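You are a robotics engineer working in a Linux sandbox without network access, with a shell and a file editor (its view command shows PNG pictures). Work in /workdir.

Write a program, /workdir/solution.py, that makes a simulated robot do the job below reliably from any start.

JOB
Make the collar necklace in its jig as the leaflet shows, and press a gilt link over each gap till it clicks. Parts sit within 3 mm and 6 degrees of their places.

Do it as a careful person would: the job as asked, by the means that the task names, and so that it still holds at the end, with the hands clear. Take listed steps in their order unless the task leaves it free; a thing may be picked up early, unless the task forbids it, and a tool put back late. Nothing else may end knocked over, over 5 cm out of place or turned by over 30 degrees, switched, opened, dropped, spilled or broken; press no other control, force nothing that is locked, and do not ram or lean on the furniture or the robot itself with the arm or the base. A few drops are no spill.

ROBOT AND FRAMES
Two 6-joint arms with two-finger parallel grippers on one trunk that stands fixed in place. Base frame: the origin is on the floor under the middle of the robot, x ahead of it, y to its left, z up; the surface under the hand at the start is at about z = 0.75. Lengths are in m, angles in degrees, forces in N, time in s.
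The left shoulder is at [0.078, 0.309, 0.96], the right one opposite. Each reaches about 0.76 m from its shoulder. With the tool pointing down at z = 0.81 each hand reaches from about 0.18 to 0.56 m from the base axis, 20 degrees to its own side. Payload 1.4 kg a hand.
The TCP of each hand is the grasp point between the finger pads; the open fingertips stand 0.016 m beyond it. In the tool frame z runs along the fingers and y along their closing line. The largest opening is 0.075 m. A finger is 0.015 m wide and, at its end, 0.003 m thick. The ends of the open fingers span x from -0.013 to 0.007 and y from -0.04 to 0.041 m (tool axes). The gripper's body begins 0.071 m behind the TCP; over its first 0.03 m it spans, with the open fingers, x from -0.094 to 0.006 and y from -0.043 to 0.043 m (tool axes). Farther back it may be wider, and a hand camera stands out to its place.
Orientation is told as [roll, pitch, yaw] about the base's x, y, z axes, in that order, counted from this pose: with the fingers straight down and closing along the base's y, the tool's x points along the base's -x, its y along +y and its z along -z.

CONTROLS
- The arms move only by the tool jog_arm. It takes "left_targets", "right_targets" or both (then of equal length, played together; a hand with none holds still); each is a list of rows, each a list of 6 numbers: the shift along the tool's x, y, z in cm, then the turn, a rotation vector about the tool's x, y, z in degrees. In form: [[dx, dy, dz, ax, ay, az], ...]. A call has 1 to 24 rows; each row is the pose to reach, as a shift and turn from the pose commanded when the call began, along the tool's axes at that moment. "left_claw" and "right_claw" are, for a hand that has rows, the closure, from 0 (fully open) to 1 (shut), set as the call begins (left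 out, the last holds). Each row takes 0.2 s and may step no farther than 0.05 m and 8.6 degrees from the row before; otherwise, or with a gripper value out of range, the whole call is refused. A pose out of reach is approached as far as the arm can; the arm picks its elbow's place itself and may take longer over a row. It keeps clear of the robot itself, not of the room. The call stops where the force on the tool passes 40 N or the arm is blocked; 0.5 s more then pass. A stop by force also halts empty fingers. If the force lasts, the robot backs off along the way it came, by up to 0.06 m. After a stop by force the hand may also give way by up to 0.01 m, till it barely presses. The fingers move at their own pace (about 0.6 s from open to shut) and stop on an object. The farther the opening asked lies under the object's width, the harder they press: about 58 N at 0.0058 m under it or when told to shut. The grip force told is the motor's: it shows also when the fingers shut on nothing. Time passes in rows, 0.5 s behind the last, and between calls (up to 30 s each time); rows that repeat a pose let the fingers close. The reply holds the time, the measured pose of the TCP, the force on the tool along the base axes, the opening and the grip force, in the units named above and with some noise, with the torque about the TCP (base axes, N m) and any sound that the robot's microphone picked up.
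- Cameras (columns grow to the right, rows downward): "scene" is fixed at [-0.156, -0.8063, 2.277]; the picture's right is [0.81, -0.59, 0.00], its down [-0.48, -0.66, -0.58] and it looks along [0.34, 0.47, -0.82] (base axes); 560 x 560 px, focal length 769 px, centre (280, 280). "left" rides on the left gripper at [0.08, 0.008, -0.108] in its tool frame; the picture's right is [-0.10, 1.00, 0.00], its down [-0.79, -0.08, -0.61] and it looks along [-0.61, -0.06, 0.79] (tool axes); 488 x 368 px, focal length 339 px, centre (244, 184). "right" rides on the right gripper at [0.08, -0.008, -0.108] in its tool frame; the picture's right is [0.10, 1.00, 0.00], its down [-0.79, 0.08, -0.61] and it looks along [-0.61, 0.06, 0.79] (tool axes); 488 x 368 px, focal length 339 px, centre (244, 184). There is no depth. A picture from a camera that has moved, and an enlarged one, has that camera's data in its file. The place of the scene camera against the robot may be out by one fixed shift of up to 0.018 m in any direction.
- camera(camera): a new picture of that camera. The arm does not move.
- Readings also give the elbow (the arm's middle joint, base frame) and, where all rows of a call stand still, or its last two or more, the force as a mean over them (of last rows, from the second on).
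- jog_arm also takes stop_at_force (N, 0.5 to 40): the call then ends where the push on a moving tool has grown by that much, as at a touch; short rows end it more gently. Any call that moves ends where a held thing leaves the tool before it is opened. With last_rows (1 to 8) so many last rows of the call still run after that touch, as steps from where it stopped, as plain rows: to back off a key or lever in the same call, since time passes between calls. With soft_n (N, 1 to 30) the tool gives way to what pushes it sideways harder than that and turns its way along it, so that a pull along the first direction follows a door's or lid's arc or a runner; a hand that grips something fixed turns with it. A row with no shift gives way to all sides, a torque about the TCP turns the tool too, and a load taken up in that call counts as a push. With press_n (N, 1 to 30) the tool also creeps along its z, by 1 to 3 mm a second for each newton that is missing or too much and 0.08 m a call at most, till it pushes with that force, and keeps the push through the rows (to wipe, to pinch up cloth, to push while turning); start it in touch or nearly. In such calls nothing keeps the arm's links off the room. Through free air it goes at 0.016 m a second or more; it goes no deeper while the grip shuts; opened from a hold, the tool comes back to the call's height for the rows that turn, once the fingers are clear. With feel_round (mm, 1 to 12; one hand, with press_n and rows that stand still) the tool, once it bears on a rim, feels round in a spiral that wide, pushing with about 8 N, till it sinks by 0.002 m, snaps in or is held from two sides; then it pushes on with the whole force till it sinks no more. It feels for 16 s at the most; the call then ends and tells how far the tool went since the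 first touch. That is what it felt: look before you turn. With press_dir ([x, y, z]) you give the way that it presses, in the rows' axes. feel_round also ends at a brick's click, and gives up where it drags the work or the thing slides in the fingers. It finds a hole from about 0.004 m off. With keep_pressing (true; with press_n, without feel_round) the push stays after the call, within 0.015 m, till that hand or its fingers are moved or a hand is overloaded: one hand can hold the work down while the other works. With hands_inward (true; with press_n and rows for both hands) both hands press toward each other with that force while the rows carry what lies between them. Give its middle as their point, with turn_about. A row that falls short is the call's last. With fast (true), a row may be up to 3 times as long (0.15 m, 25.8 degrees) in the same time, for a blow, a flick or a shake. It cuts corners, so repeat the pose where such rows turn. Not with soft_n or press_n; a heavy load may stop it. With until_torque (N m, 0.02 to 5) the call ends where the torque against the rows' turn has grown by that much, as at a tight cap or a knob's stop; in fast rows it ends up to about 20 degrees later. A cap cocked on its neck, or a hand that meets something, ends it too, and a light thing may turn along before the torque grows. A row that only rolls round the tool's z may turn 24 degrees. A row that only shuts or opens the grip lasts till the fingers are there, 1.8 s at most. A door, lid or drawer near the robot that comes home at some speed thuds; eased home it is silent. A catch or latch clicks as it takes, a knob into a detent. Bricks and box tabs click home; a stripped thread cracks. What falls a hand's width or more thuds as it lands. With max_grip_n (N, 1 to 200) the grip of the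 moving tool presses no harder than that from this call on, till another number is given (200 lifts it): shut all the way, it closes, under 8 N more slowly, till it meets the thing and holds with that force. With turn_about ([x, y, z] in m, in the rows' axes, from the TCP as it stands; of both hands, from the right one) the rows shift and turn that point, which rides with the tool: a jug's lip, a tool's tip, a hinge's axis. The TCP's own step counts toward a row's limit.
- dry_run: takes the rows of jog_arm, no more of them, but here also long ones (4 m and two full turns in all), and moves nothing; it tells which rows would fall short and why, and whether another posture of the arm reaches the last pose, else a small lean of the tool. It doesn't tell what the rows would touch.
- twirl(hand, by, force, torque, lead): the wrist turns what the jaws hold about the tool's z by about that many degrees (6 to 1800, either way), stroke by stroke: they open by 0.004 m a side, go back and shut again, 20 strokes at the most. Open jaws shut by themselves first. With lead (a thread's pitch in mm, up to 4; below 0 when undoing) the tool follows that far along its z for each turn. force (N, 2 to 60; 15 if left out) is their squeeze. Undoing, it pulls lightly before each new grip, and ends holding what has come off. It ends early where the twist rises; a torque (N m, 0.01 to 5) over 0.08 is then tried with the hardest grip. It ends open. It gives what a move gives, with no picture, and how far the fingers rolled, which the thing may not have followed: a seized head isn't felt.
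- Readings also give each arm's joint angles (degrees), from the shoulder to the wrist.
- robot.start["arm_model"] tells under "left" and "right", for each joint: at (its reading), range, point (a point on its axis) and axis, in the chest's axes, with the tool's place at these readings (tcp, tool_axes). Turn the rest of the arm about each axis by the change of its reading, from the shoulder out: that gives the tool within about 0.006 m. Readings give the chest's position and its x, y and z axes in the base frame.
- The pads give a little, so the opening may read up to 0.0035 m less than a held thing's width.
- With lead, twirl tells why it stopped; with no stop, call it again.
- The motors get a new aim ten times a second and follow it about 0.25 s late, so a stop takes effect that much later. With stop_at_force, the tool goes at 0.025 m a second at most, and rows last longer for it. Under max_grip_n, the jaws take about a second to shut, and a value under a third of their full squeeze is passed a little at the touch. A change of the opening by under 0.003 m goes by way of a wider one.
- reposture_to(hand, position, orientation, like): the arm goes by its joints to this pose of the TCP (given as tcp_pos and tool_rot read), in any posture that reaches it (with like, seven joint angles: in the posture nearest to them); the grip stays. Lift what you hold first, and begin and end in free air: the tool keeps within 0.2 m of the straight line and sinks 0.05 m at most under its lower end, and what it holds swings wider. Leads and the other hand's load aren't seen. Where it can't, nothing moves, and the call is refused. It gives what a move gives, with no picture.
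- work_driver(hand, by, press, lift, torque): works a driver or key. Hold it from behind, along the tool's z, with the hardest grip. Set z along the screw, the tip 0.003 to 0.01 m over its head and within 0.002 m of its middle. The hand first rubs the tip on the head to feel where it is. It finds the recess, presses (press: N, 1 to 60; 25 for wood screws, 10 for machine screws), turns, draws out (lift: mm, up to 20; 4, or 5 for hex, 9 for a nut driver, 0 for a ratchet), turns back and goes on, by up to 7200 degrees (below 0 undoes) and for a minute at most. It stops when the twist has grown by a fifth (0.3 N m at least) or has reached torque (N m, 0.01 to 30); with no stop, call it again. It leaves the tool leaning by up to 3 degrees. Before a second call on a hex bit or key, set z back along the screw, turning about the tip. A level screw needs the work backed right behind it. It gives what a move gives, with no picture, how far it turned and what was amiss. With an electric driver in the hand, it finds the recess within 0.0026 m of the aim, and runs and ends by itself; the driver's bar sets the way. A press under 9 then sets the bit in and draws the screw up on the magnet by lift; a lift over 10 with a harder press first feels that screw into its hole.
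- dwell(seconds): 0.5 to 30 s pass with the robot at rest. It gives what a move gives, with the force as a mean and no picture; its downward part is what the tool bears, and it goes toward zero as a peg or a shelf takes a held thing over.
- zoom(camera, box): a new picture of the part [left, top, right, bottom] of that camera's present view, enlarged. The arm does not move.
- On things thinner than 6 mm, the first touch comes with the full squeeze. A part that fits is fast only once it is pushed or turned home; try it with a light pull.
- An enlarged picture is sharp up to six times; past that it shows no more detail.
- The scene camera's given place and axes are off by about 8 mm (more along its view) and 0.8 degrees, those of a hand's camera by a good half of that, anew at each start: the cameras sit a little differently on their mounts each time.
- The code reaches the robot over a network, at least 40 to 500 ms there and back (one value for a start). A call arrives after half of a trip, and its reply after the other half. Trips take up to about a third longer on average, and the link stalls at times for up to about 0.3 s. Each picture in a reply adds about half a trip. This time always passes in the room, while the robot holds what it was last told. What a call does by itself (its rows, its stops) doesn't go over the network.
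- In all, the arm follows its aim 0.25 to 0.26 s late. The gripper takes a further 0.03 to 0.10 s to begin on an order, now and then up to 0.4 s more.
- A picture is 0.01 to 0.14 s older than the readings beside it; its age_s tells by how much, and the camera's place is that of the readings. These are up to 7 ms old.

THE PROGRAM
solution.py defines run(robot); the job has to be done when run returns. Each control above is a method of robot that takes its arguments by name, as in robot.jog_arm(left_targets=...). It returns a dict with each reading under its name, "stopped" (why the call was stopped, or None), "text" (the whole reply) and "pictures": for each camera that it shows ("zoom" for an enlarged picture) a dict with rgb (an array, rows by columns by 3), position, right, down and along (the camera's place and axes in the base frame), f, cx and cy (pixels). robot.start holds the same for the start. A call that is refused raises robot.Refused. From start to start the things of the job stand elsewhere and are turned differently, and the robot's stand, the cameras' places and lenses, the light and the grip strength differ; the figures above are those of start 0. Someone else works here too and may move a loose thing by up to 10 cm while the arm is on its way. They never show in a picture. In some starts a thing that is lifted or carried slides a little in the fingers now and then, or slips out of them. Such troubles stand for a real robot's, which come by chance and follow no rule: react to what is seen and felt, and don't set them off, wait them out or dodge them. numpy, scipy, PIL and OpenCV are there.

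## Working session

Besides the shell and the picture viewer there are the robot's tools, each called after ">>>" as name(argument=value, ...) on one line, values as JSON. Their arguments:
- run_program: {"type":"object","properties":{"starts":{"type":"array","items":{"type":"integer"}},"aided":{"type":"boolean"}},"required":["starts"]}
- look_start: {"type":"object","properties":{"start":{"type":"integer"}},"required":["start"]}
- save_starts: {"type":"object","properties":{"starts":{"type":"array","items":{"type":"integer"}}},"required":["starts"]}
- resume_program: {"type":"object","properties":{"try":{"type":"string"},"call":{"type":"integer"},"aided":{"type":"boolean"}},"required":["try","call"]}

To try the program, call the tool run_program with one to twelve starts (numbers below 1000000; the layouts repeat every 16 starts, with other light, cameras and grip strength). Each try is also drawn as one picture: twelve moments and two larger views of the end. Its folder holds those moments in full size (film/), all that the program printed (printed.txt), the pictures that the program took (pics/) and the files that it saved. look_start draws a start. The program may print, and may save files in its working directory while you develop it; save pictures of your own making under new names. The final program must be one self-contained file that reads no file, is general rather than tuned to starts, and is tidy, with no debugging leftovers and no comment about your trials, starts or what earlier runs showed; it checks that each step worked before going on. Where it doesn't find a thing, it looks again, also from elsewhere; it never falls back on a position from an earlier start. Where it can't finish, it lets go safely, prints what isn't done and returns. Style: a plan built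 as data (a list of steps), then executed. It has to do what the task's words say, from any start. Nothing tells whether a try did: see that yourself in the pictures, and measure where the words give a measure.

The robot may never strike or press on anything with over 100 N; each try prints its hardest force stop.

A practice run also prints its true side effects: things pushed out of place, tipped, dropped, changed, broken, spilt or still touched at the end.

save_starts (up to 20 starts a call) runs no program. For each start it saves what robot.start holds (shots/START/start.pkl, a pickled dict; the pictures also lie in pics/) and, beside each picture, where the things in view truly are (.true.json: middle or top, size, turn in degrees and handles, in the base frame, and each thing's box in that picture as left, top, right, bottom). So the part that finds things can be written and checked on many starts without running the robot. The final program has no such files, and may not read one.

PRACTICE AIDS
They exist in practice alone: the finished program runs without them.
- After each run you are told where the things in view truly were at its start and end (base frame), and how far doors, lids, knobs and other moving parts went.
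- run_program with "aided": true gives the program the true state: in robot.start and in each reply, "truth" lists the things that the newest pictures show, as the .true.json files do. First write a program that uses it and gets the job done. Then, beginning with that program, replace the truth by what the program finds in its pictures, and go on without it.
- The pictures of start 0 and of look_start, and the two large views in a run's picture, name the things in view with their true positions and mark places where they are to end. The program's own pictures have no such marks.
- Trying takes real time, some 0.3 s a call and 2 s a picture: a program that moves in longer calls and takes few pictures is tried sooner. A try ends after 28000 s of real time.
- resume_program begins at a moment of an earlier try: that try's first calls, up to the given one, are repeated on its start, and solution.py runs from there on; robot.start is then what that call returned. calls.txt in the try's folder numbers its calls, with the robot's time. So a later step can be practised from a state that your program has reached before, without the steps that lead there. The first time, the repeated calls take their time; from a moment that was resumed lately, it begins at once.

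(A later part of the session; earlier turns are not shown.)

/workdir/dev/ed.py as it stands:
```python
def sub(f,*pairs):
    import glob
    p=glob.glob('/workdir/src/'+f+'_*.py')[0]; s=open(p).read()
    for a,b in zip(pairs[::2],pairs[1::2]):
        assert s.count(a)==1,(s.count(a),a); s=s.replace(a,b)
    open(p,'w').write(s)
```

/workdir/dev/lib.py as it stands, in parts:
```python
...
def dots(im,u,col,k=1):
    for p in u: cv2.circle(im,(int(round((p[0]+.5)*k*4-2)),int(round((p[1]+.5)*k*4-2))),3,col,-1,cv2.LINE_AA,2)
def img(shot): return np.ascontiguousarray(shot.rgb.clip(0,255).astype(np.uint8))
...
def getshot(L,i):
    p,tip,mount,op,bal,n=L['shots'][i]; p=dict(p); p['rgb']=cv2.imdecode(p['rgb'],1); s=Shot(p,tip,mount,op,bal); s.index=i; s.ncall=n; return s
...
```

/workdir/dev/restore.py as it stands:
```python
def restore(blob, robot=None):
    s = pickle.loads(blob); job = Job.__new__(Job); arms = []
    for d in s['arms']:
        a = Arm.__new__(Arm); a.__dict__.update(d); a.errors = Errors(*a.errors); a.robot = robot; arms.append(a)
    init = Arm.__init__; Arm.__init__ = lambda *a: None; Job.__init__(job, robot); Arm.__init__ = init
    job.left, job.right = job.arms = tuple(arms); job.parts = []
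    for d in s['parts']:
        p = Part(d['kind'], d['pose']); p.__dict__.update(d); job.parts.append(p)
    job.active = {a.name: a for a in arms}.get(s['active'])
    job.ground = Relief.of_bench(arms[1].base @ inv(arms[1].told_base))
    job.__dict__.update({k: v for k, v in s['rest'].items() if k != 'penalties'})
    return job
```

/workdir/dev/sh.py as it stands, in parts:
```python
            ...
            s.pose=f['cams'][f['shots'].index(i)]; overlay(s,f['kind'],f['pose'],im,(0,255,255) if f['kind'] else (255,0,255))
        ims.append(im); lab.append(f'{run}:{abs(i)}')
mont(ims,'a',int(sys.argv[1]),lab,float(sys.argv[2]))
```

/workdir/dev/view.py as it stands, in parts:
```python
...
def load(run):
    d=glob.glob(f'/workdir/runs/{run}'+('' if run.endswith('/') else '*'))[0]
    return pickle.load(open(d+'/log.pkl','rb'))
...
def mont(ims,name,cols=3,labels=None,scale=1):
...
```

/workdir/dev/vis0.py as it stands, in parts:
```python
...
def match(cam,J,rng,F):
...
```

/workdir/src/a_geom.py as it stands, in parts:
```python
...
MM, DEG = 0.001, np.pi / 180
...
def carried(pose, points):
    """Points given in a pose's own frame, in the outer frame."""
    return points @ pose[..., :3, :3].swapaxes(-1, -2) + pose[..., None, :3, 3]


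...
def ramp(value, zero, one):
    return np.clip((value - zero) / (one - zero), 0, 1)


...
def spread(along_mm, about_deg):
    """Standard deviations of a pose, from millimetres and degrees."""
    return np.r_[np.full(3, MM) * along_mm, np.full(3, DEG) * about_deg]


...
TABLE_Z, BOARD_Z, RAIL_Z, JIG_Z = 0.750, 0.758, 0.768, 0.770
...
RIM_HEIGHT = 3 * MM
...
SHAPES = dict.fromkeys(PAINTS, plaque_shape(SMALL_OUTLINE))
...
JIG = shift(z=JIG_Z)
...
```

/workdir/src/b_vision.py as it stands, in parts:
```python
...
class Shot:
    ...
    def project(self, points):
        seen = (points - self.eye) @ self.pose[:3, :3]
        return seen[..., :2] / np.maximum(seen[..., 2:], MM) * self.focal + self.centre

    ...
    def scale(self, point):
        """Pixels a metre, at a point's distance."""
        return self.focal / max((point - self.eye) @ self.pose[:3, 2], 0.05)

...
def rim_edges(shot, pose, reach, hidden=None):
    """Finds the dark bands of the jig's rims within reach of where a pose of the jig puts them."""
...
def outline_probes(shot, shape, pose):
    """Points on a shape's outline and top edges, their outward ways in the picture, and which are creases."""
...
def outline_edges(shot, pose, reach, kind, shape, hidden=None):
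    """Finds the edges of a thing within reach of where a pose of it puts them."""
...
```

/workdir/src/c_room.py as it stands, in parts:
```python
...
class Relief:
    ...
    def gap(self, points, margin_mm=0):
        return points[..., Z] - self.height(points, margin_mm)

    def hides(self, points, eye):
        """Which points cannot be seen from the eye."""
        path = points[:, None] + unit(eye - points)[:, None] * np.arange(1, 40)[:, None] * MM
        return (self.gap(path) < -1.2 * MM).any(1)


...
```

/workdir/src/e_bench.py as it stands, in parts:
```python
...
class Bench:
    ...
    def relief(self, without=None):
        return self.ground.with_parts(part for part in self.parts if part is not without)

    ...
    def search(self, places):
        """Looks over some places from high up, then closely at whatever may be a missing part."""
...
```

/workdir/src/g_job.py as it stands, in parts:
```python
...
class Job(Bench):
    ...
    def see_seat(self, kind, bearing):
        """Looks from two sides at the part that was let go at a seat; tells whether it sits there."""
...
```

```bash
cd /workdir; sed -n '/STEP lay green 100/,$p' runs/015_start0/notes.txt | grep -E "STEP|SEAT|jig|\] over|down|push|SETBACK"  | cut -c1-170 | head -42; sed -n '/STEP join/,$p' runs/015_start2/notes.txt | cut -c1-170 | head -64
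```

```text
[296/113] STEP lay green 100 cpu 33
[306/116] jig [-0.1 0.3 -1.5 0.1 0.2 0.2] 92 99
[307/116] over [ 0.2 0.1 0.1 -0.1 0.2 -0.2]
[308/116] down [ 0.6 -0. -1. -0.1 0.2 -0.1]
[309/116] push [ 0.9 -1.7 -1.1 -0.7 0. 0.1] [ 2.2 0.1 -0.2]
[316/118] jig [ 1.6 -1.3 -1.2 0.1 0.2 0.3] 78 99
[316/118] jig [ 0.6 -0.8 -0.9 0.2 0.1 0.3] 354 399
[316/118] SEAT [-0. 0.1 0.2 1.8 -0.4 -0.2] share 0.93/312 at [-13.7 77.5 775.6] tilt 2 err [-0.7 0.5 0.6] yaw -0.2 truetilt 0
[316/118] STEP lay green -100 cpu 34
[332/121] jig [ 1.3 -3.1 0.1 -0. -0.1 0. ] 91 109
[334/121] over [ 0.1 0.4 -0.8 0.1 0.1 0.1]
[335/121] down [-0.5 0.7 -1.5 -0.1 -0. 0. ]
[336/121] push [ 0.5 1.8 -1.4 0.5 -0.2 0.1] [ 0.9 -2.5 0.2]
[343/123] jig [ 1.5 -2.4 -0.6 -0.3 0.2 -0. ] 302 371
[343/123] jig [ 3.6 -2.8 0.4 -0. -0.1 0. ] 96 126
[343/123] SEAT [ 0.1 -0.1 -0.1 -0.9 -0.1 -0.1] share 0.88/316 at [-13.7 -77.3 775.3] tilt 1 err [-0.7 -0.3 0.3] yaw -0.1 truetilt 0
[343/123] STEP lay blue 60 cpu 35
[354/126] jig [ 2. -0.9 -0.9 0.1 -0. 0. ] 93 109
[358/126] over [-0.3 0.4 -0.1 -0. 0.1 -0.1]
[359/126] down [ 0.7 -0.2 -0.2 -0.1 -0. 0.1]
[360/126] push [-0.3 -2.2 -1.3 -0.8 0.2 0.1] [0. 1.9 0.6]
[367/128] jig [ 5.3 -4.1 -0.2 0.4 -0. 0.1] 412 486
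[367/128] jig [ 2.7 -2.3 0.6 0.1 0.3 0.1] 526 619
[367/128] SEAT [ 0.1 -0. 0.4 3.3 0.3 0. ] share 0.92/313 at [ 39.4 68.1 775.8] tilt 3 err [-0.6 0.1 0.8] yaw 0.0 truetilt 0
[367/128] SETBACK lay blue 60 the plaque does not lie flat in its pocket
[383/131] jig [ 1.7 -1. -0.8 0. -0. 0. ] 97 108
[390/131] over [ 0.3 -0.3 0.1 -0.1 -0.2 -0.1]
[391/131] down [ 0.1 -0.1 -0.9 -0. -0. -0.1]
[392/131] push [-0. -1.8 -1.8 -0.7 0.4 -0.1] [-1.4 2.2 -0.8]
[399/133] jig [ 4.3 -4.1 -0.1 0.4 -0.1 -0. ] 424 506
[399/133] jig [ 2.9 -2.3 0.3 0.1 0.3 0.1] 537 619
[399/133] SEAT [-0.5 0.1 0.3 3. 0.4 -0.4] share 0.90/326 at [ 39. 68.5 775.7] tilt 3 err [-0. 0.5 0.7] yaw -0.4 truetilt 0
[399/133] SETBACK lay blue 60 the plaque does not lie flat in its pocket
[414/136] jig [ 1.6 -1.3 -0.9 0.1 0. -0.2] 80 90
[422/136] over [-0.5 0. 2.2 0.1 0.2 -0. ]
[423/136] down [ 1.3 -1. 0.9 -0.1 -0. 0. ]
[424/136] push [ 0.2 -0.4 -1.6 -0.5 0.3 0.2] [3.1 0.1 0. ]
[431/138] jig [ 4.8 -4.4 0.5 0.4 -0.2 0. ] 427 506
[431/138] jig [ 3. -2.1 0.5 0.1 0.3 0.1] 529 615
[431/138] SEAT [-0.2 0.2 0.6 4.1 0.5 -0.8] share 0.90/343 at [ 39.3 68.4 776. ] tilt 4 err [-0.7 0.4 1. ] yaw 0.3 truetilt 0
[431/138] SETBACK lay blue 60 the plaque does not lie flat in its pocket
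[521/153] STEP join link 160 cpu 50
[521/153] MOVE link 160 from [ 32. -354. 771.] up 1.00 cost 0.5 right g531 w29+14 p-10>-10 final
[524/154] hover [ 0.3 -0.2 -0.9 0. 0. 0.9] share 0.92/71 at [ 32.1 -353.8 770. ] tilt 0 err [1.1 0.2 0. ] yaw 1.2 truetilt 0
[526/154] at grasp [ 1.3 -0.3 0.1 0.1 -0. -0.1]
[527/154] gripped 28.2 [-0.3 0.2 -1.8 0.1 0.2 0. ]
[529/155] hold [ 0. 0. 0.3 0.3 -0.4 -0.8] share 0.97/50 at [ 31.5 -353.7 802.1] tilt 1 err [ 1.5 -0.7 -0.9] yaw -0.2 truetilt 1
[532/156] hold [-0.1 0. -0.1 -0. -0.6 0.3] share 0.77/49 at [-70.8 26.4 801.2] tilt 1 err [ 1.2 -0.6 -1.8] yaw -0.5 truetilt 0
[532/156] jig [-0.1 0.4 -0.5 -0.1 0. -0. ] 636 731
[533/156] over [ 0. 0.2 -0.3 0. -0.2 0.1]
[534/156] down [ 0.3 0.2 2.9 -0.1 -0.1 0. ]
[535/156] REPLY None ['heard: snap'] [-2. -0.7 12.9]
[535/156] pressed [ 0.3 0.3 -3.6 -0. 0. 0.1] [-2. -0.7 12.9]
[542/158] jig [-0.7 1.1 -1.4 -0.3 0.1 0.2] 823 888
[542/158] jig [-0.3 1.6 -0.4 0. 0. 0.1] 612 728
[542/158] SEAT [ 0.3 -0.2 0.8 -3.7 0.9 0.5] share 0.88/118 at [-71.1 26.2 786.1] tilt 4 err [ 1.1 -0.9 -0.9] yaw -0.6 truetilt 0
[542/158] STEP join link 120 cpu 51
[542/158] MOVE link 120 from [ 100. -359. 771.] up 1.00 cost 0.3 right g521 w29+14 p-20>-20 final
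[544/159] hover [-0.1 0.4 -1.2 -0. -0. 0. ] share 0.96/70 at [ 100.1 -358.5 769.7] tilt 0 err [ 1.1 0.5 -0.3] yaw 0.0 truetilt 0
[546/159] at grasp [ 0.1 0.5 -0.4 0. -0. -0. ]
[547/159] gripped 27.9 [ 0.3 0.2 -2. 0. -0.1 -0. ]
[549/160] hold [ 0. -0. -0.5 -0. -1.1 0.1] share 0.97/49 at [ 98.5 -357.9 802.7] tilt 1 err [ 1.6 1.1 -0.3] yaw -0.0 truetilt 1
[552/161] hold [ -1.6 0.2 3. -8.2 -17.8 -3.9] share 1.00/46 at [-39.4 67.6 798.9] tilt 19 err [-2.4 3.3 -2.9] yaw 6.0 truetilt 1
[552/161] jig [-1.4 2.1 -1.1 -0. 0.1 0.3] 270 295
[557/161] over [-0.1 -0.5 0. -0.1 -0. 0.2]
[558/161] down [ 0. -0.5 5.1 -0.3 0.1 0. ]
[559/161] push [-0.4 -0.8 -0.8 -0.3 0.2 0.1] [0.5 0.2 1.5]
[561/162] hold [ 1.3 -0.7 -2.2 5.1 14.5 1.3] share 0.97/46 at [-37.9 64.3 801.9] tilt 15 err [ 0.8 0.5 -1.9] yaw 2.4 truetilt 20
[561/162] jig [-0.5 1.2 -0.7 -0.1 -0. 0.2] 307 335
[565/162] over [-0.3 -0.4 -0.4 -0. 0.2 -0. ]
[566/162] down [ 0.8 0.6 6.4 0.2 -0.1 0. ]
[567/162] push [ 0.8 0.2 0.6 0.1 -0.1 -0. ] [0.8 0.6 2.4]
[569/163] hold [ -0.8 0.6 1.3 -3.6 -13.3 -0.7] share 0.98/46 at [-39.9 66.2 799.7] tilt 14 err [-1.5 2.9 -2.2] yaw 5.2 truetilt 5
[569/163] jig [-0.6 1.6 -0.8 -0.2 -0. 0.2] 267 300
[570/163] over [ 0.5 0.2 0.1 0.2 -0. 0.1]
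[571/163] down [ 1.1 0.4 6.1 0.2 -0.3 0.1]
[572/163] push [ 0.4 0.5 -0. 0.1 0. -0.1] [-0.9 -0.8 1.9]
[572/163] SETBACK join link 120 the pegs do not find the holes
[574/164] hold [ 1.3 -0.8 -2.2 2.3 15.2 -0.8] share 1.00/45 at [ 100.8 -356.9 806.4] tilt 15 err [ 1.8 0.1 -0.5] yaw 4.1 truetilt 18
[583/166] examine link [ 100. -359. 770.] share 0.91/156 at [ 116.1 -359.1 764.8] tilt 90 err [1.2 0.5 0.8] yaw 0.4 truetilt 90
[583/166] MOVE link 120 from [ 52. -266. 771.] up 1.00 cost 0.4 right g526 w29+14 p-15>-15 final
[585/167] hover [ 0.5 -0.4 -0.6 -0. -0. 0.3] share 0.94/69 at [ 52. -266.6 770.2] tilt 0 err [1. 0.4 0.2] yaw 0.5 truetilt 0
[587/167] at grasp [ 0.9 0.3 -0.1 0.1 0.2 0. ]
[588/167] gripped 27.9 [ 0.3 0.4 -1.8 0.1 0.1 0. ]
[590/168] hold [ 0.3 -0. -0.1 -0.1 -0.8 0.1] share 0.96/47 at [ 51.3 -266.2 803.1] tilt 0 err [1.4 0.8 0.1] yaw 0.5 truetilt 0
[594/169] hold [ -0.7 -0.1 1.3 -8.2 -11.6 -4. ] share 0.99/49 at [-39.4 66.2 799.6] tilt 14 err [-1.2 1.7 -2.3] yaw 6.1 truetilt 1
[594/169] jig [-0.8 1.2 -1. -0.1 -0. 0.2] 270 302
[596/169] over [-0.1 0. -0.7 -0. -0.1 0.3]
[597/169] down [-0.2 0.4 5.3 0. 0. 0. ]
[598/169] push [-0.3 0.3 -0.8 -0. 0. 0.1] [-0.2 0.6 2.3]
[600/170] hold [ 0. 0.2 0. -0.9 -0.3 -0.1] share 0.97/49 at [-37.7 64.7 800.9] tilt 1 err [-0.8 1.7 -2.1] yaw 6.1 truetilt 14
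[600/170] jig [-0.3 0.8 -0.5 -0.2 -0.2 0.1] 276 306
[601/170] over [ 0.2 -0.6 0.4 0.1 0. 0. ]
[602/170] down [-0.7 0.4 4.4 0.1 0.1 0. ]
[603/170] push [-2. 0.1 -1.3 -0. 0.5 0. ] [1. 0.8 0.8]
[605/171] hold [ 0.1 0.1 -0.1 -0.2 -0.4 -0.1] share 0.96/48 at [-38.6 65.1 800.5] tilt 1 err [-0.7 1.1 -1.5] yaw 6.1 truetilt 15
[605/171] jig [-0.2 0.7 -0.3 -0.1 -0.1 0.1] 291 328
[606/171] over [ 0.4 0.4 0.7 0.3 0.2 -0.1]
[607/171] down [ 0.3 0.4 6.8 0.1 0.2 -0.1]
[608/171] push [-1.3 -1.1 -1.5 -0.1 0.5 -0.1] [1. 0.3 1.4]
[608/171] SETBACK join link 120 the pegs do not find the holes
[611/172] hold [ 0.2 -0.2 -0.6 7.6 10.8 3.2] share 0.97/48 at [ 53.2 -263.8 803. ] tilt 12 err [ 1.4 0.1 -0.9] yaw 1.1 truetilt 14
[621/174] examine link [ 52. -267. 770.] share 0.94/154 at [ 62. -272. 764.7] tilt 95 err [0.2 1.3 1. ] yaw -1.7 truetilt 90
[621/174] MOVE link 120 from [ 155. -255. 763.] up 1.00 cost 0.6 right g511 w29+14 p-30>-30 final
[623/175] hover [-0.3 0.8 -0.4 0. -0. -0.3] share 0.98/73 at [ 154.9 -254. 762.3] tilt 0 err [0.9 1. 0.3] yaw 0.5 truetilt 0
```

```bash
cd /workdir/dev; cat > cr.py <<'E'
from lib import *
# cr.py cols size_px radius_mm RUN:i,j  -> crops round the last part fit in each shot (negative: no overlay)
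ims=[];lab=[]; S=int(sys.argv[2]); rad=float(sys.argv[3])*MM
for a in sys.argv[4:]:
    run,idx=a.split(':'); L=load(run.replace('_','_start')+'/')
    for i in eval('['+idx+']'):
        s=getshot(L,abs(i)); F=[f for f in L['fits'] if abs(i) in f['shots'] and f['kind']]
        f=max(F,key=lambda f:f['matched']-.5*f['n']); s.pose=f['cams'][f['shots'].index(abs(i))]
        c=s.project(f['pose'][:3,3]); r=rad*s.scale(f['pose'][:3,3]); k=S/2/r
        im=cv2.warpAffine(img(s),np.array([[k,0,S/2-k*c[0]],[0,k,S/2-k*c[1]]]),(S,S),flags=cv2.INTER_CUBIC)
        if i>0: dots(im,(s.project(outline_probes(s,SHAPES[f['kind']],f['pose'])[0])-c)*k+S/2,(0,255,255))
        ims.append(im); lab.append(f'{run}:{abs(i)}')
mont(ims,'a',int(sys.argv[1]),lab,1)
E
python3 cr.py 4 320 38 015_0:126,127,136,137 015_2:160,-160,168,169; grep -h SEAT ../runs/015_start*/notes.txt | cut -c1-150 | sed 's/ at \[[^]]*\]//'
```

```text
[229/97] SEAT [-0.3 -0.8 -0.3 0.3 -0.1 0.2] share 0.91/370 tilt 0 err [ 0.7 -0.3 0.1] yaw 0.2 truetilt 0
[258/102] SEAT [-0.5 -0. 0.2 1.4 0.2 -0.1] share 0.95/313 tilt 1 err [-0.6 0.2 0.6] yaw -0.1 truetilt 0
[296/113] SEAT [ 0.2 -0.2 -0.1 1.3 -0.5 -0. ] share 0.98/325 tilt 1 err [-0.2 0.8 0.3] yaw -0.1 truetilt 0
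[316/118] SEAT [-0. 0.1 0.2 1.8 -0.4 -0.2] share 0.93/312 tilt 2 err [-0.7 0.5 0.6] yaw -0.2 truetilt 0
[343/123] SEAT [ 0.1 -0.1 -0.1 -0.9 -0.1 -0.1] share 0.88/316 tilt 1 err [-0.7 -0.3 0.3] yaw -0.1 truetilt 0
[367/128] SEAT [ 0.1 -0. 0.4 3.3 0.3 0. ] share 0.92/313 tilt 3 err [-0.6 0.1 0.8] yaw 0.0 truetilt 0
[399/133] SEAT [-0.5 0.1 0.3 3. 0.4 -0.4] share 0.90/326 tilt 3 err [-0. 0.5 0.7] yaw -0.4 truetilt 0
[431/138] SEAT [-0.2 0.2 0.6 4.1 0.5 -0.8] share 0.90/343 tilt 4 err [-0.7 0.4 1. ] yaw 0.3 truetilt 0
[188/76] SEAT [-0.2 -0.5 -0.3 0.4 -0.3 0.2] share 0.94/382 tilt 0 err [ 0.4 -0.2 0.1] yaw 0.2 truetilt 0
[213/81] SEAT [-0.1 -0.2 -0.1 1.5 -0.3 0. ] share 0.96/308 tilt 2 err [-0.2 0.4 0.3] yaw 0.0 truetilt 0
[253/91] SEAT [-0.4 -0.2 0.1 1. 0. -0.1] share 0.99/309 tilt 1 err [0.1 0.3 0.5] yaw -0.1 truetilt 0
[275/96] SEAT [-0.1 -0.1 0.4 2.1 1. 0.3] share 0.96/325 tilt 2 err [0.3 0.3 0.8] yaw 0.3 truetilt 0
[322/106] SEAT [-0. 0.5 0.5 4.5 0.4 -0.3] share 0.86/312 tilt 5 err [-0.7 -0. 0.9] yaw -0.3 truetilt 0
[349/111] SEAT [ 0. 0.2 0.4 3.4 1. -0.8] share 0.86/312 tilt 4 err [-0.7 0.3 0.8] yaw -0.8 truetilt 0
[369/116] SEAT [-0. -0.2 -0.1 1.5 0.5 -0.1] share 0.93/311 tilt 2 err [-0.6 0.7 0.3] yaw -0.1 truetilt 0
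[394/121] SEAT [-0. -0.2 0.1 -0. 0.2 0. ] share 0.89/314 tilt 0 err [ 0.2 -0. 0.5] yaw 0.0 truetilt 0
[441/131] SEAT [-0.4 1.8 2. 4.1 0. -0.4] share 0.91/315 tilt 4 err [ 0.6 -1.5 0.4] yaw -0.4 truetilt 5
[461/136] SEAT [ 0.3 -0. 0.5 -0.9 -0.5 -0.2] share 0.90/313 tilt 1 err [ 0.1 -1.2 0.9] yaw -0.2 truetilt 0
[484/141] SEAT [-0.2 1. -0.5 -0.3 0.3 -0.1] share 0.98/337 tilt 0 err [ 1.8 -0.6 -0.1] yaw -0.1 truetilt 0
[505/146] SEAT [ 0.5 -0.2 -0.3 -0.3 -0.1 -0.1] share 0.91/313 tilt 0 err [ 0.6 -1.3 0.1] yaw -0.1 truetilt 0
[542/158] SEAT [ 0.3 -0.2 0.8 -3.7 0.9 0.5] share 0.88/118 tilt 4 err [ 1.1 -0.9 -0.9] yaw -0.6 truetilt 0
[641/179] SEAT [-0.3 0.3 -0.3 3.6 -4.8 -0.9] share 0.74/116 tilt 6 err [-1.2 1.2 -2. ] yaw -0.2 truetilt 0
[220/90] SEAT [-0.4 3.1 1.9 3.8 -0.1 0.2] share 1.00/370 tilt 4 err [-0.2 -0.4 0.3] yaw 0.2 truetilt 4
[243/95] SEAT [-0.1 -0.6 -0.4 0.3 -0.4 -0.1] share 0.87/369 tilt 1 err [-0.5 -0.1 -0. ] yaw -0.1 truetilt 0
[265/100] SEAT [-0.3 -0.1 0.2 1.4 0.5 -0.1] share 0.98/313 tilt 2 err [-1.4 0.3 0.6] yaw -0.1 truetilt 0
[286/105] SEAT [-0.2 0.2 0.1 -0.1 -0.4 0. ] share 0.96/313 tilt 0 err [-1.2 0.2 0.5] yaw 0.0 truetilt 0
[308/110] SEAT [-0.1 -0.2 -0.1 1.4 -0. -0.1] share 0.96/313 tilt 1 err [-0.8 0.3 0.3] yaw -0.1 truetilt 0
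[350/120] SEAT [-0.3 -0.3 0.7 4.7 1.5 -0.5] share 0.92/311 tilt 5 err [-1.3 0.8 1.1] yaw -0.5 truetilt 0
[373/125] SEAT [-0.4 -0.5 0.6 4.5 1.3 -0.5] share 0.91/312 tilt 5 err [-1.2 -0. 1. ] yaw -0.4 truetilt 0
[396/130] SEAT [-0.2 -0.4 0.5 4.7 1.4 -0.8] share 0.92/311 tilt 5 err [-0.4 0.8 0.9] yaw -0.7 truetilt 0
[184/80] SEAT [-0.2 -0.5 -0.1 0.3 -0.8 0.2] share 0.95/370 tilt 1 err [ 0.4 -0.2 0.3] yaw 0.2 truetilt 0
[234/90] SEAT [-0.9 0.4 -0.1 1.1 -0. -0.4] share 0.82/324 tilt 1 err [-1.1 -0.9 0.3] yaw -0.4 truetilt 0
[280/100] SEAT [ 0.4 0.4 -0.1 0.7 -0.2 -0.2] share 0.92/313 tilt 1 err [-0.8 -0.5 0.3] yaw -0.2 truetilt 0
[300/105] SEAT [-1.3 2.4 2. 4.3 0.7 0.2] share 0.90/330 tilt 4 err [-0.3 0.6 0.4] yaw 0.2 truetilt 5
[323/110] SEAT [ 0.1 -0.3 -0.1 1.5 -0.3 -0.2] share 0.96/300 tilt 2 err [-0.6 0.2 0.3] yaw -0.2 truetilt 0
[353/115] SEAT [ 1.3 4. 1.1 6.8 -0.3 -3.6] share 0.91/324 tilt 7 err [-0.7 -0.2 -0.5] yaw -0.6 truetilt 6
[375/120] SEAT [ 0.1 -0.3 0.4 4.6 0.5 -0.4] share 0.91/312 tilt 5 err [-0.7 -0.1 0.8] yaw -0.3 truetilt 0
[396/125] SEAT [ 0.4 -0.5 0.3 4.6 0.7 -0.3] share 0.92/312 tilt 5 err [-1. 0. 0.7] yaw -0.3 truetilt 0
```

View /workdir/pics/a.png

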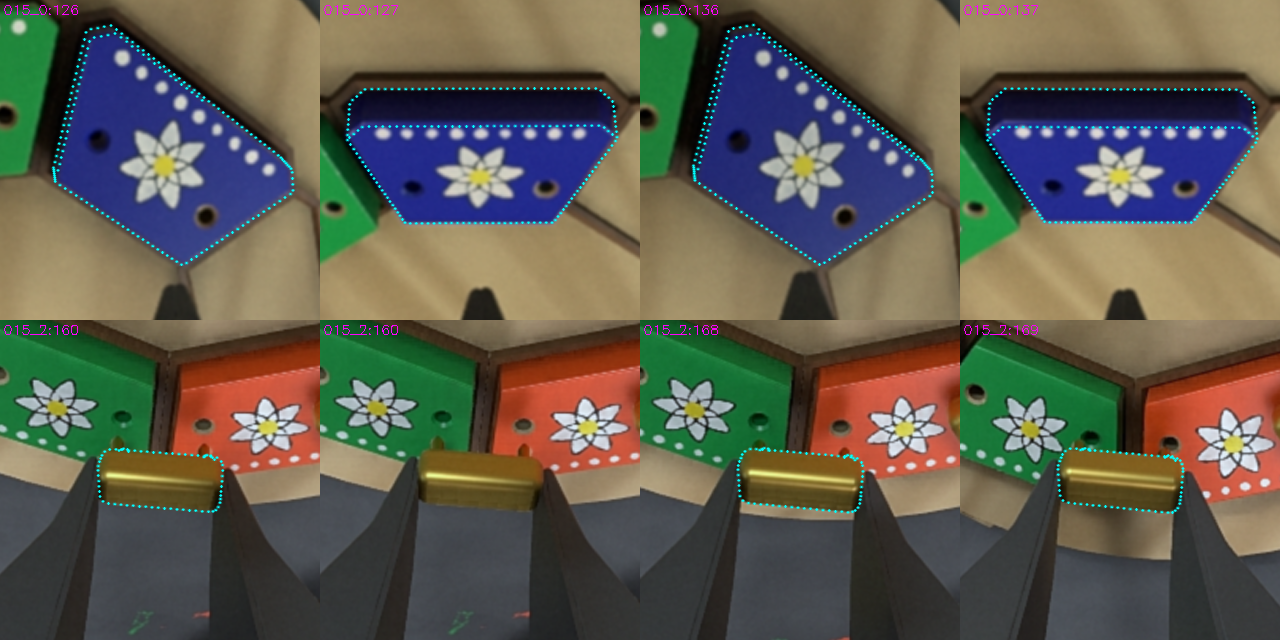

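```bash
cd /workdir; for p in "2 441" "6 220" "7 300" "7 353"; do set -- $p; grep -B12 "^\[$2/.*SEAT" runs/015_start$1/notes.txt | grep -vE "at grasp|hover" | cut -c1-160; echo; done
```

```text
[421/126] MOVE blue -60 from [ -1. 2. 775.] up 1.00 cost 0.2 right g101 w34+14 p0>-0 final
[426/127] gripped 33.4 [ 0.4 -0.6 -2. -0.1 0.1 0.2]
[428/128] hold [-0.6 0.1 0.1 0. -0.4 -0. ] share 0.92/107 at [ -0.5 1.1 805.4] tilt 0 err [ 1.5 0.1 -1.6] yaw 0.6 truetilt 0
[431/129] hold [ 0.1 0. -0.1 0.1 0.2 -0.1] share 0.96/106 at [ 41.9 -70.7 793.8] tilt 6 err [ 1.9 0.3 -1.2] yaw -0.1 truetilt 6
[431/129] jig [ 1.4 -0.4 -1.1 -0.1 -0. 0.2] 166 206
[432/129] over [ 0.2 0.2 0.8 -0. 0.2 0.2]
[433/129] down [-0.5 0.3 -0.7 0. 0.3 0. ]
[434/129] push [ 0.5 -0.2 -0.6 0.4 0. -0.4] [ 3.1 -0.9 0.2]
[441/131] jig [-0.3 1.1 -0.8 -0.1 0.1 0.3] 121 151
[441/131] jig [-0.4 0.3 -0.4 0.1 0. 0.3] 77 92
[441/131] SEAT [-0.4 1.8 2. 4.1 0. -0.4] share 0.91/315 at [ 40.6 -69.5 777.4] tilt 4 err [ 0.6 -1.5 0.4] yaw -0.4 truetilt 5

[200/85] MOVE white 180 from [ 0. -0. 775.] up 1.00 cost 0.2 right g36 w57+14 p-0>-0 final
[205/86] gripped 56.4 [-0.5 -1.4 -2.9 -0.1 0. 0.2]
[207/87] hold [ 1.1 0.1 -0.5 0.4 -0.1 -0.1] share 0.79/143 at [ -1.7 -1.4 805.6] tilt 0 err [ 0.3 0.6 -1.4] yaw 0.4 truetilt 0
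[210/88] hold [ 0.1 -0.1 -0.2 -0.5 -0.2 0. ] share 0.98/142 at [-93.1 -0.7 793.9] tilt 6 err [-1.1 0.3 -1.1] yaw 0.1 truetilt 6
[210/88] jig [-1.2 -0.3 -0.5 -0. 0. 0.1] 21 27
[211/88] over [-0.7 0.2 0.7 -0. 0.1 0.1]
[212/88] down [-0.5 -0.1 -0.3 -0.1 0.1 0.1]
[213/88] push [-0.2 0.7 -0.6 0. -0.4 0.2] [-3.3 -1.8 -0.5]
[220/90] jig [ 0.2 -0.1 -0.2 -0. -0.1 0.1] 41 81
[220/90] jig [ 0.5 -0.8 -0. -0. 0.1 -0. ] 120 162
[220/90] SEAT [-0.4 3.1 1.9 3.8 -0.1 0.2] share 1.00/370 at [-93.2 -0.4 777.3] tilt 4 err [-0.2 -0.4 0.3] yaw 0.2 truetilt 4

[280/100] MOVE green 100 from [-120. 190. 766.] up 1.00 cost 1.5 right g26 w34+14 p-20>-20 final
[285/101] gripped 33.3 [-1.2 0.6 -3.1 0. 0.1 0.1]
[287/102] hold [-0.8 -0.2 0.4 -0.6 -0.8 0.1] share 0.97/105 at [-119.6 190.5 796.6] tilt 1 err [-0.6 1.5 -1.4] yaw -0.6 truetilt 0
[290/103] hold [-0.2 0.1 0.4 -0.2 -0.2 -0.2] share 0.73/102 at [-15.4 81.2 790.5] tilt 6 err [ 0.6 1.2 -2.5] yaw -0.6 truetilt 6
[290/103] jig [-0.5 0.8 -0.8 -0.1 -0.1 -0. ] 127 137
[291/103] over [-0. 0.3 0.7 0.4 -0. 0.3]
[292/103] down [-0.3 1.1 -0.5 0.3 0.2 0.3]
[293/103] push [ 0.9 1. -1. 0. -0.3 0. ] [2.4 3.3 0.2]
[300/105] jig [ 0.8 -0.2 0.2 -0. 0. -0.1] 322 395
[300/105] jig [ 1.3 -0.7 -0.7 0.2 0.1 0.4] 85 105
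[300/105] SEAT [-1.3 2.4 2. 4.3 0.7 0.2] share 0.90/330 at [-15.3 79.6 777.4] tilt 4 err [-0.3 0.6 0.4] yaw 0.2 truetilt 5

[323/110] MOVE green -100 from [ 87. 190. 764.] up 1.00 cost 8.0 left g206 w34+14 p-50>-50 final
[328/111] gripped 33.4 [-0.3 -0.2 -3. -0. 0.2 0.3]
[330/112] hold [-0.2 0.1 -0.7 -0.3 -0.4 -0.8] share 0.77/84 at [ 88. 189.2 801. ] tilt 0 err [ 2. -0.8 -0. ] yaw 0.8 truetilt 0
[333/113] hold [ 0.7 0. 0.5 -0.1 1.8 0.2] share 0.50/84 at [-14.7 -79.8 789.5] tilt 6 err [ 2.3 -0.8 -1.5] yaw 0.6 truetilt 6
[333/113] jig [ 0.9 -1.8 -1. -0.1 -0.1 0.3] 97 114
[341/113] over [ 0. -0.7 -0.1 -0.1 -0.1 -0.1]
[342/113] down [ 0. -0.8 -0.7 -0.4 -0.1 -0.1]
[343/113] push [-0. -0.7 -0.5 0. -0.2 0.2] [ 0.6 -2.9 1.5]
[353/115] jig [ 0.8 1.1 -0.5 0.1 0. 0.2] 74 96
[353/115] jig [ 0.7 0.8 -0.1 -0.1 0.1 0.1] 477 570
[353/115] SEAT [ 1.3 4. 1.1 6.8 -0.3 -3.6] share 0.91/324 at [-15.7 -81.2 776.5] tilt 7 err [-0.7 -0.2 -0.5] yaw -0.6 truetilt 6
```

```bash
cd /workdir/dev; python3 - <<'E'
from ed import sub
sub('b','''    fitting = np.where(crease[:, None], within * (inner.sum(2) > outer.sum(2)), ramp(within - without, 0.05, 0.5))
''','''    brighter = (inner - outer).mean(2)
    lit = (brighter > 0) & (np.ptp(outer, axis=2) - np.ptp(inner, axis=2) < 0.2 * brighter)  # and not a white dot
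    fitting = np.where(crease[:, None], within * lit, ramp(within - without, 0.05, 0.5))
''')
sub('c','''        return (self.gap(path) < -1.2 * MM).any(1)
''','''        return (self.gap(path) < -1.2 * MM).any(1)

    def hides_in_pocket(self, points, eye):
        return self.hides(points, eye) | (points[:, Z] < JIG_Z + 2 * RIM_HEIGHT)
''')
sub('g','''        hides = self.relief().hides

        def find_edges(shot, pose, reach):
            found = [rim_edges(shot, pose, reach, hides)]''','''        relief = self.relief()

        def find_edges(shot, pose, reach):
            def hidden(test):
                return lambda points, eye: test(carried(JIG @ inv(pose), points), eye)

            found = [rim_edges(shot, pose, reach, hidden(relief.hides))]''',
'''                    edges = outline_edges(shot, pose @ local, reach, part.kind, SHAPES[part.kind], hides)''',
'''                    edges = outline_edges(shot, pose @ local, reach, part.kind, SHAPES[part.kind],
                                          hidden(relief.hides_in_pocket))''',
'''spread(3, 6), shots, hidden=self.relief().hides)''','''spread(3, 6), shots, hidden=self.relief().hides_in_pocket)''')
E
cat > t25.py <<'E'
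# offline see_seat on logged shots
import lib
from lib import *
import re
def note(*a):
    if a[0]=='SEAT': print(run[4:],st[1:],a[1].round(1),a[2],'| was',re.search(r'SEAT (\[.*?\])',l)[1],l[-10:])
lib.note=note; lib.versus=lambda k,f:f'{f.share:.2f}/{f.in_sight}'
for run in sys.argv[1:]:
    L=load(run.replace('_','_start')+'/')
    for l in L['notes']:
        l=re.sub(' +',' ',l); m=re.match(r'\[(\d+)/(\d+)\] SEAT',l)
        if not m: continue
        n,i=int(m[1]),int(m[2]); _,st,blob=[s for s in L['states'] if s[0]<n][-1]; job=restore(blob)
        job.close_ups=lambda *a:[getshot(L,i-2),getshot(L,i-1)]; job.examine=lambda *a:None
        job.see_seat(*st[1:])
E
python3 t25.py 015_0 015_2 015_6 015_7 | sed 's/  */ /g'
```

```text
0 ('white', 180) [-0.3 -0.8 -0.3 0.3 -0.2 0.3] 1.00/269 | was [-0.3 -0.8 -0.3 0.3 -0.1 0.2] truetilt 0
0 ('red', 140) [-0.5 -0.1 -0.1 1. -0.1 -0.2] 0.95/227 | was [-0.5 -0. 0.2 1.4 0.2 -0.1] truetilt 0
0 ('red', -140) [ 0.2 -0.2 -0.2 1.3 -0.3 0. ] 0.99/202 | was [ 0.2 -0.2 -0.1 1.3 -0.5 -0. ] truetilt 0
0 ('green', 100) [-0.1 -0. -0. 1.2 -0.1 -0.1] 1.00/229 | was [-0. 0.1 0.2 1.8 -0.4 -0.2] truetilt 0
0 ('green', -100) [ 0.2 -0.2 -0. -0.9 -0.2 -0.1] 0.99/228 | was [ 0.1 -0.1 -0.1 -0.9 -0.1 -0.1] truetilt 0
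0 ('blue', 60) [-0. 0.1 0. 1.3 0.2 -0. ] 0.99/193 | was [ 0.1 -0. 0.4 3.3 0.3 0. ] truetilt 0
0 ('blue', 60) [-0.6 0.3 -0. 1.4 0.3 -0.4] 1.00/195 | was [-0.5 0.1 0.3 3. 0.4 -0.4] truetilt 0
0 ('blue', 60) [-0.3 0.2 -0.2 0.9 0.4 -0.7] 1.00/193 | was [-0.2 0.2 0.6 4.1 0.5 -0.8] truetilt 0
2 ('white', 180) [-0.2 -0.5 -0.4 0.2 -0.2 0.2] 0.99/260 | was [-0.2 -0.5 -0.3 0.4 -0.3 0.2] truetilt 0
2 ('red', 140) [-0.3 -0. -0.2 1.6 0.1 0.1] 0.99/224 | was [-0.1 -0.2 -0.1 1.5 -0.3 0. ] truetilt 0
2 ('red', -140) [-0.2 -0.2 0. 0.9 -0. -0.1] 1.00/227 | was [-0.4 -0.2 0.1 1. 0. -0.1] truetilt 0
2 ('green', 100) [-0.1 -0.1 0.4 2.1 1. 0.3] 0.99/203 | was [-0.1 -0.1 0.4 2.1 1. 0.3] truetilt 0
2 ('green', -100) [ 0. 0.4 -0.4 0.6 -0. -0.2] 0.98/226 | was [-0. 0.5 0.5 4.5 0.4 -0.3] truetilt 0
2 ('green', -100) [ 0.2 0. -0.4 0.6 0. -0.8] 0.98/227 | was [ 0. 0.2 0.4 3.4 1. -0.8] truetilt 0
2 ('green', -100) [-0. -0.3 -0.5 0.6 0. -0.3] 0.98/226 | was [-0. -0.2 -0.1 1.5 0.5 -0.1] truetilt 0
2 ('blue', 60) [-0.1 -0.3 0.1 -0.1 0.4 0. ] 0.97/227 | was [-0. -0.2 0.1 -0. 0.2 0. ] truetilt 0
2 ('blue', -60) [-0.3 1.8 2.1 4. -0.2 -0.4] 0.92/234 | was [-0.4 1.8 2. 4.1 0. -0.4] truetilt 5
2 ('blue', -60) [ 0.3 -0.1 0.3 -1.4 -0.5 -0.3] 0.90/227 | was [ 0.3 -0. 0.5 -0.9 -0.5 -0.2] truetilt 0
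2 ('yellow', 20) [-0. 0.8 -0.4 -0.5 0.4 -0.1] 1.00/228 | was [-0.2 1. -0.5 -0.3 0.3 -0.1] truetilt 0
2 ('yellow', -20) [ 0.5 -0.2 -0.2 -0.4 -0.2 -0.2] 0.98/203 | was [ 0.5 -0.2 -0.3 -0.3 -0.1 -0.1] truetilt 0
2 ('link', 160) [ 0.3 -0.2 0.8 -4.1 1. 0.4] 0.88/118 | was [ 0.3 -0.2 0.8 -3.7 0.9 0.5] truetilt 0
2 ('link', 120) [-0.3 0.2 0. 3.2 -3.7 -0.7] 0.76/116 | was [-0.3 0.3 -0.3 3.6 -4.8 -0.9] truetilt 0
6 ('white', 180) [-0.5 3.1 1.9 4.1 -0.4 0.4] 0.99/264 | was [-0.4 3.1 1.9 3.8 -0.1 0.2] truetilt 4
6 ('white', 180) [-0.1 -0.7 -0.5 0.3 -0.3 -0. ] 1.00/257 | was [-0.1 -0.6 -0.4 0.3 -0.4 -0.1] truetilt 0
6 ('red', 140) [-0.2 -0. 0. 1.4 0.2 -0.1] 1.00/231 | was [-0.3 -0.1 0.2 1.4 0.5 -0.1] truetilt 0
6 ('red', -140) [-0.3 0.2 0.1 -0.1 -0.3 -0. ] 1.00/205 | was [-0.2 0.2 0.1 -0.1 -0.4 0. ] truetilt 0
6 ('green', 100) [-0.2 -0.2 -0.2 1.2 0.1 -0.1] 0.99/230 | was [-0.1 -0.2 -0.1 1.4 -0. -0.1] truetilt 0
6 ('green', -100) [-0.1 -0.4 -0.4 0.9 0.7 -0.6] 1.00/227 | was [-0.3 -0.3 0.7 4.7 1.5 -0.5] truetilt 0
6 ('green', -100) [-0.2 -0.6 -0.5 0.9 0.6 -0.6] 1.00/227 | was [-0.4 -0.5 0.6 4.5 1.3 -0.5] truetilt 0
6 ('green', -100) [-0.1 -0.4 -0.5 0.9 0.6 -0.8] 1.00/227 | was [-0.2 -0.4 0.5 4.7 1.4 -0.8] truetilt 0
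7 ('white', 180) [-0.2 -0.5 -0.2 0.1 -0.8 0.3] 0.99/269 | was [-0.2 -0.5 -0.1 0.3 -0.8 0.2] truetilt 0
7 ('red', 140) [-0.7 0.4 -0.1 1.3 -0.3 -0. ] 0.88/223 | was [-0.9 0.4 -0.1 1.1 -0. -0.4] truetilt 0
7 ('red', -140) [ 0.4 0.3 0.1 0.8 -0.1 -0.1] 1.00/231 | was [ 0.4 0.4 -0.1 0.7 -0.2 -0.2] truetilt 0
7 ('green', 100) [-1.3 2.3 1.9 4.9 0.8 0.4] 0.98/213 | was [-1.3 2.4 2. 4.3 0.7 0.2] truetilt 5
7 ('green', 100) [ 0. -0.3 -0.2 1.3 -0.1 -0.3] 0.99/216 | was [ 0.1 -0.3 -0.1 1.5 -0.3 -0.2] truetilt 0
7 ('green', -100) [ 1.5 4.3 1.4 7. -0.4 -3.2] 0.86/212 | was [ 1.3 4. 1.1 6.8 -0.3 -3.6] truetilt 6
7 ('green', -100) [ 0.2 -0.4 -0.3 1.1 0.1 -0.3] 0.99/229 | was [ 0.1 -0.3 0.4 4.6 0.5 -0.4] truetilt 0
7 ('green', -100) [ 0.5 -0.5 -0.4 1.1 0.1 -0.3] 1.00/228 | was [ 0.4 -0.5 0.3 4.6 0.7 -0.3] truetilt 0
```

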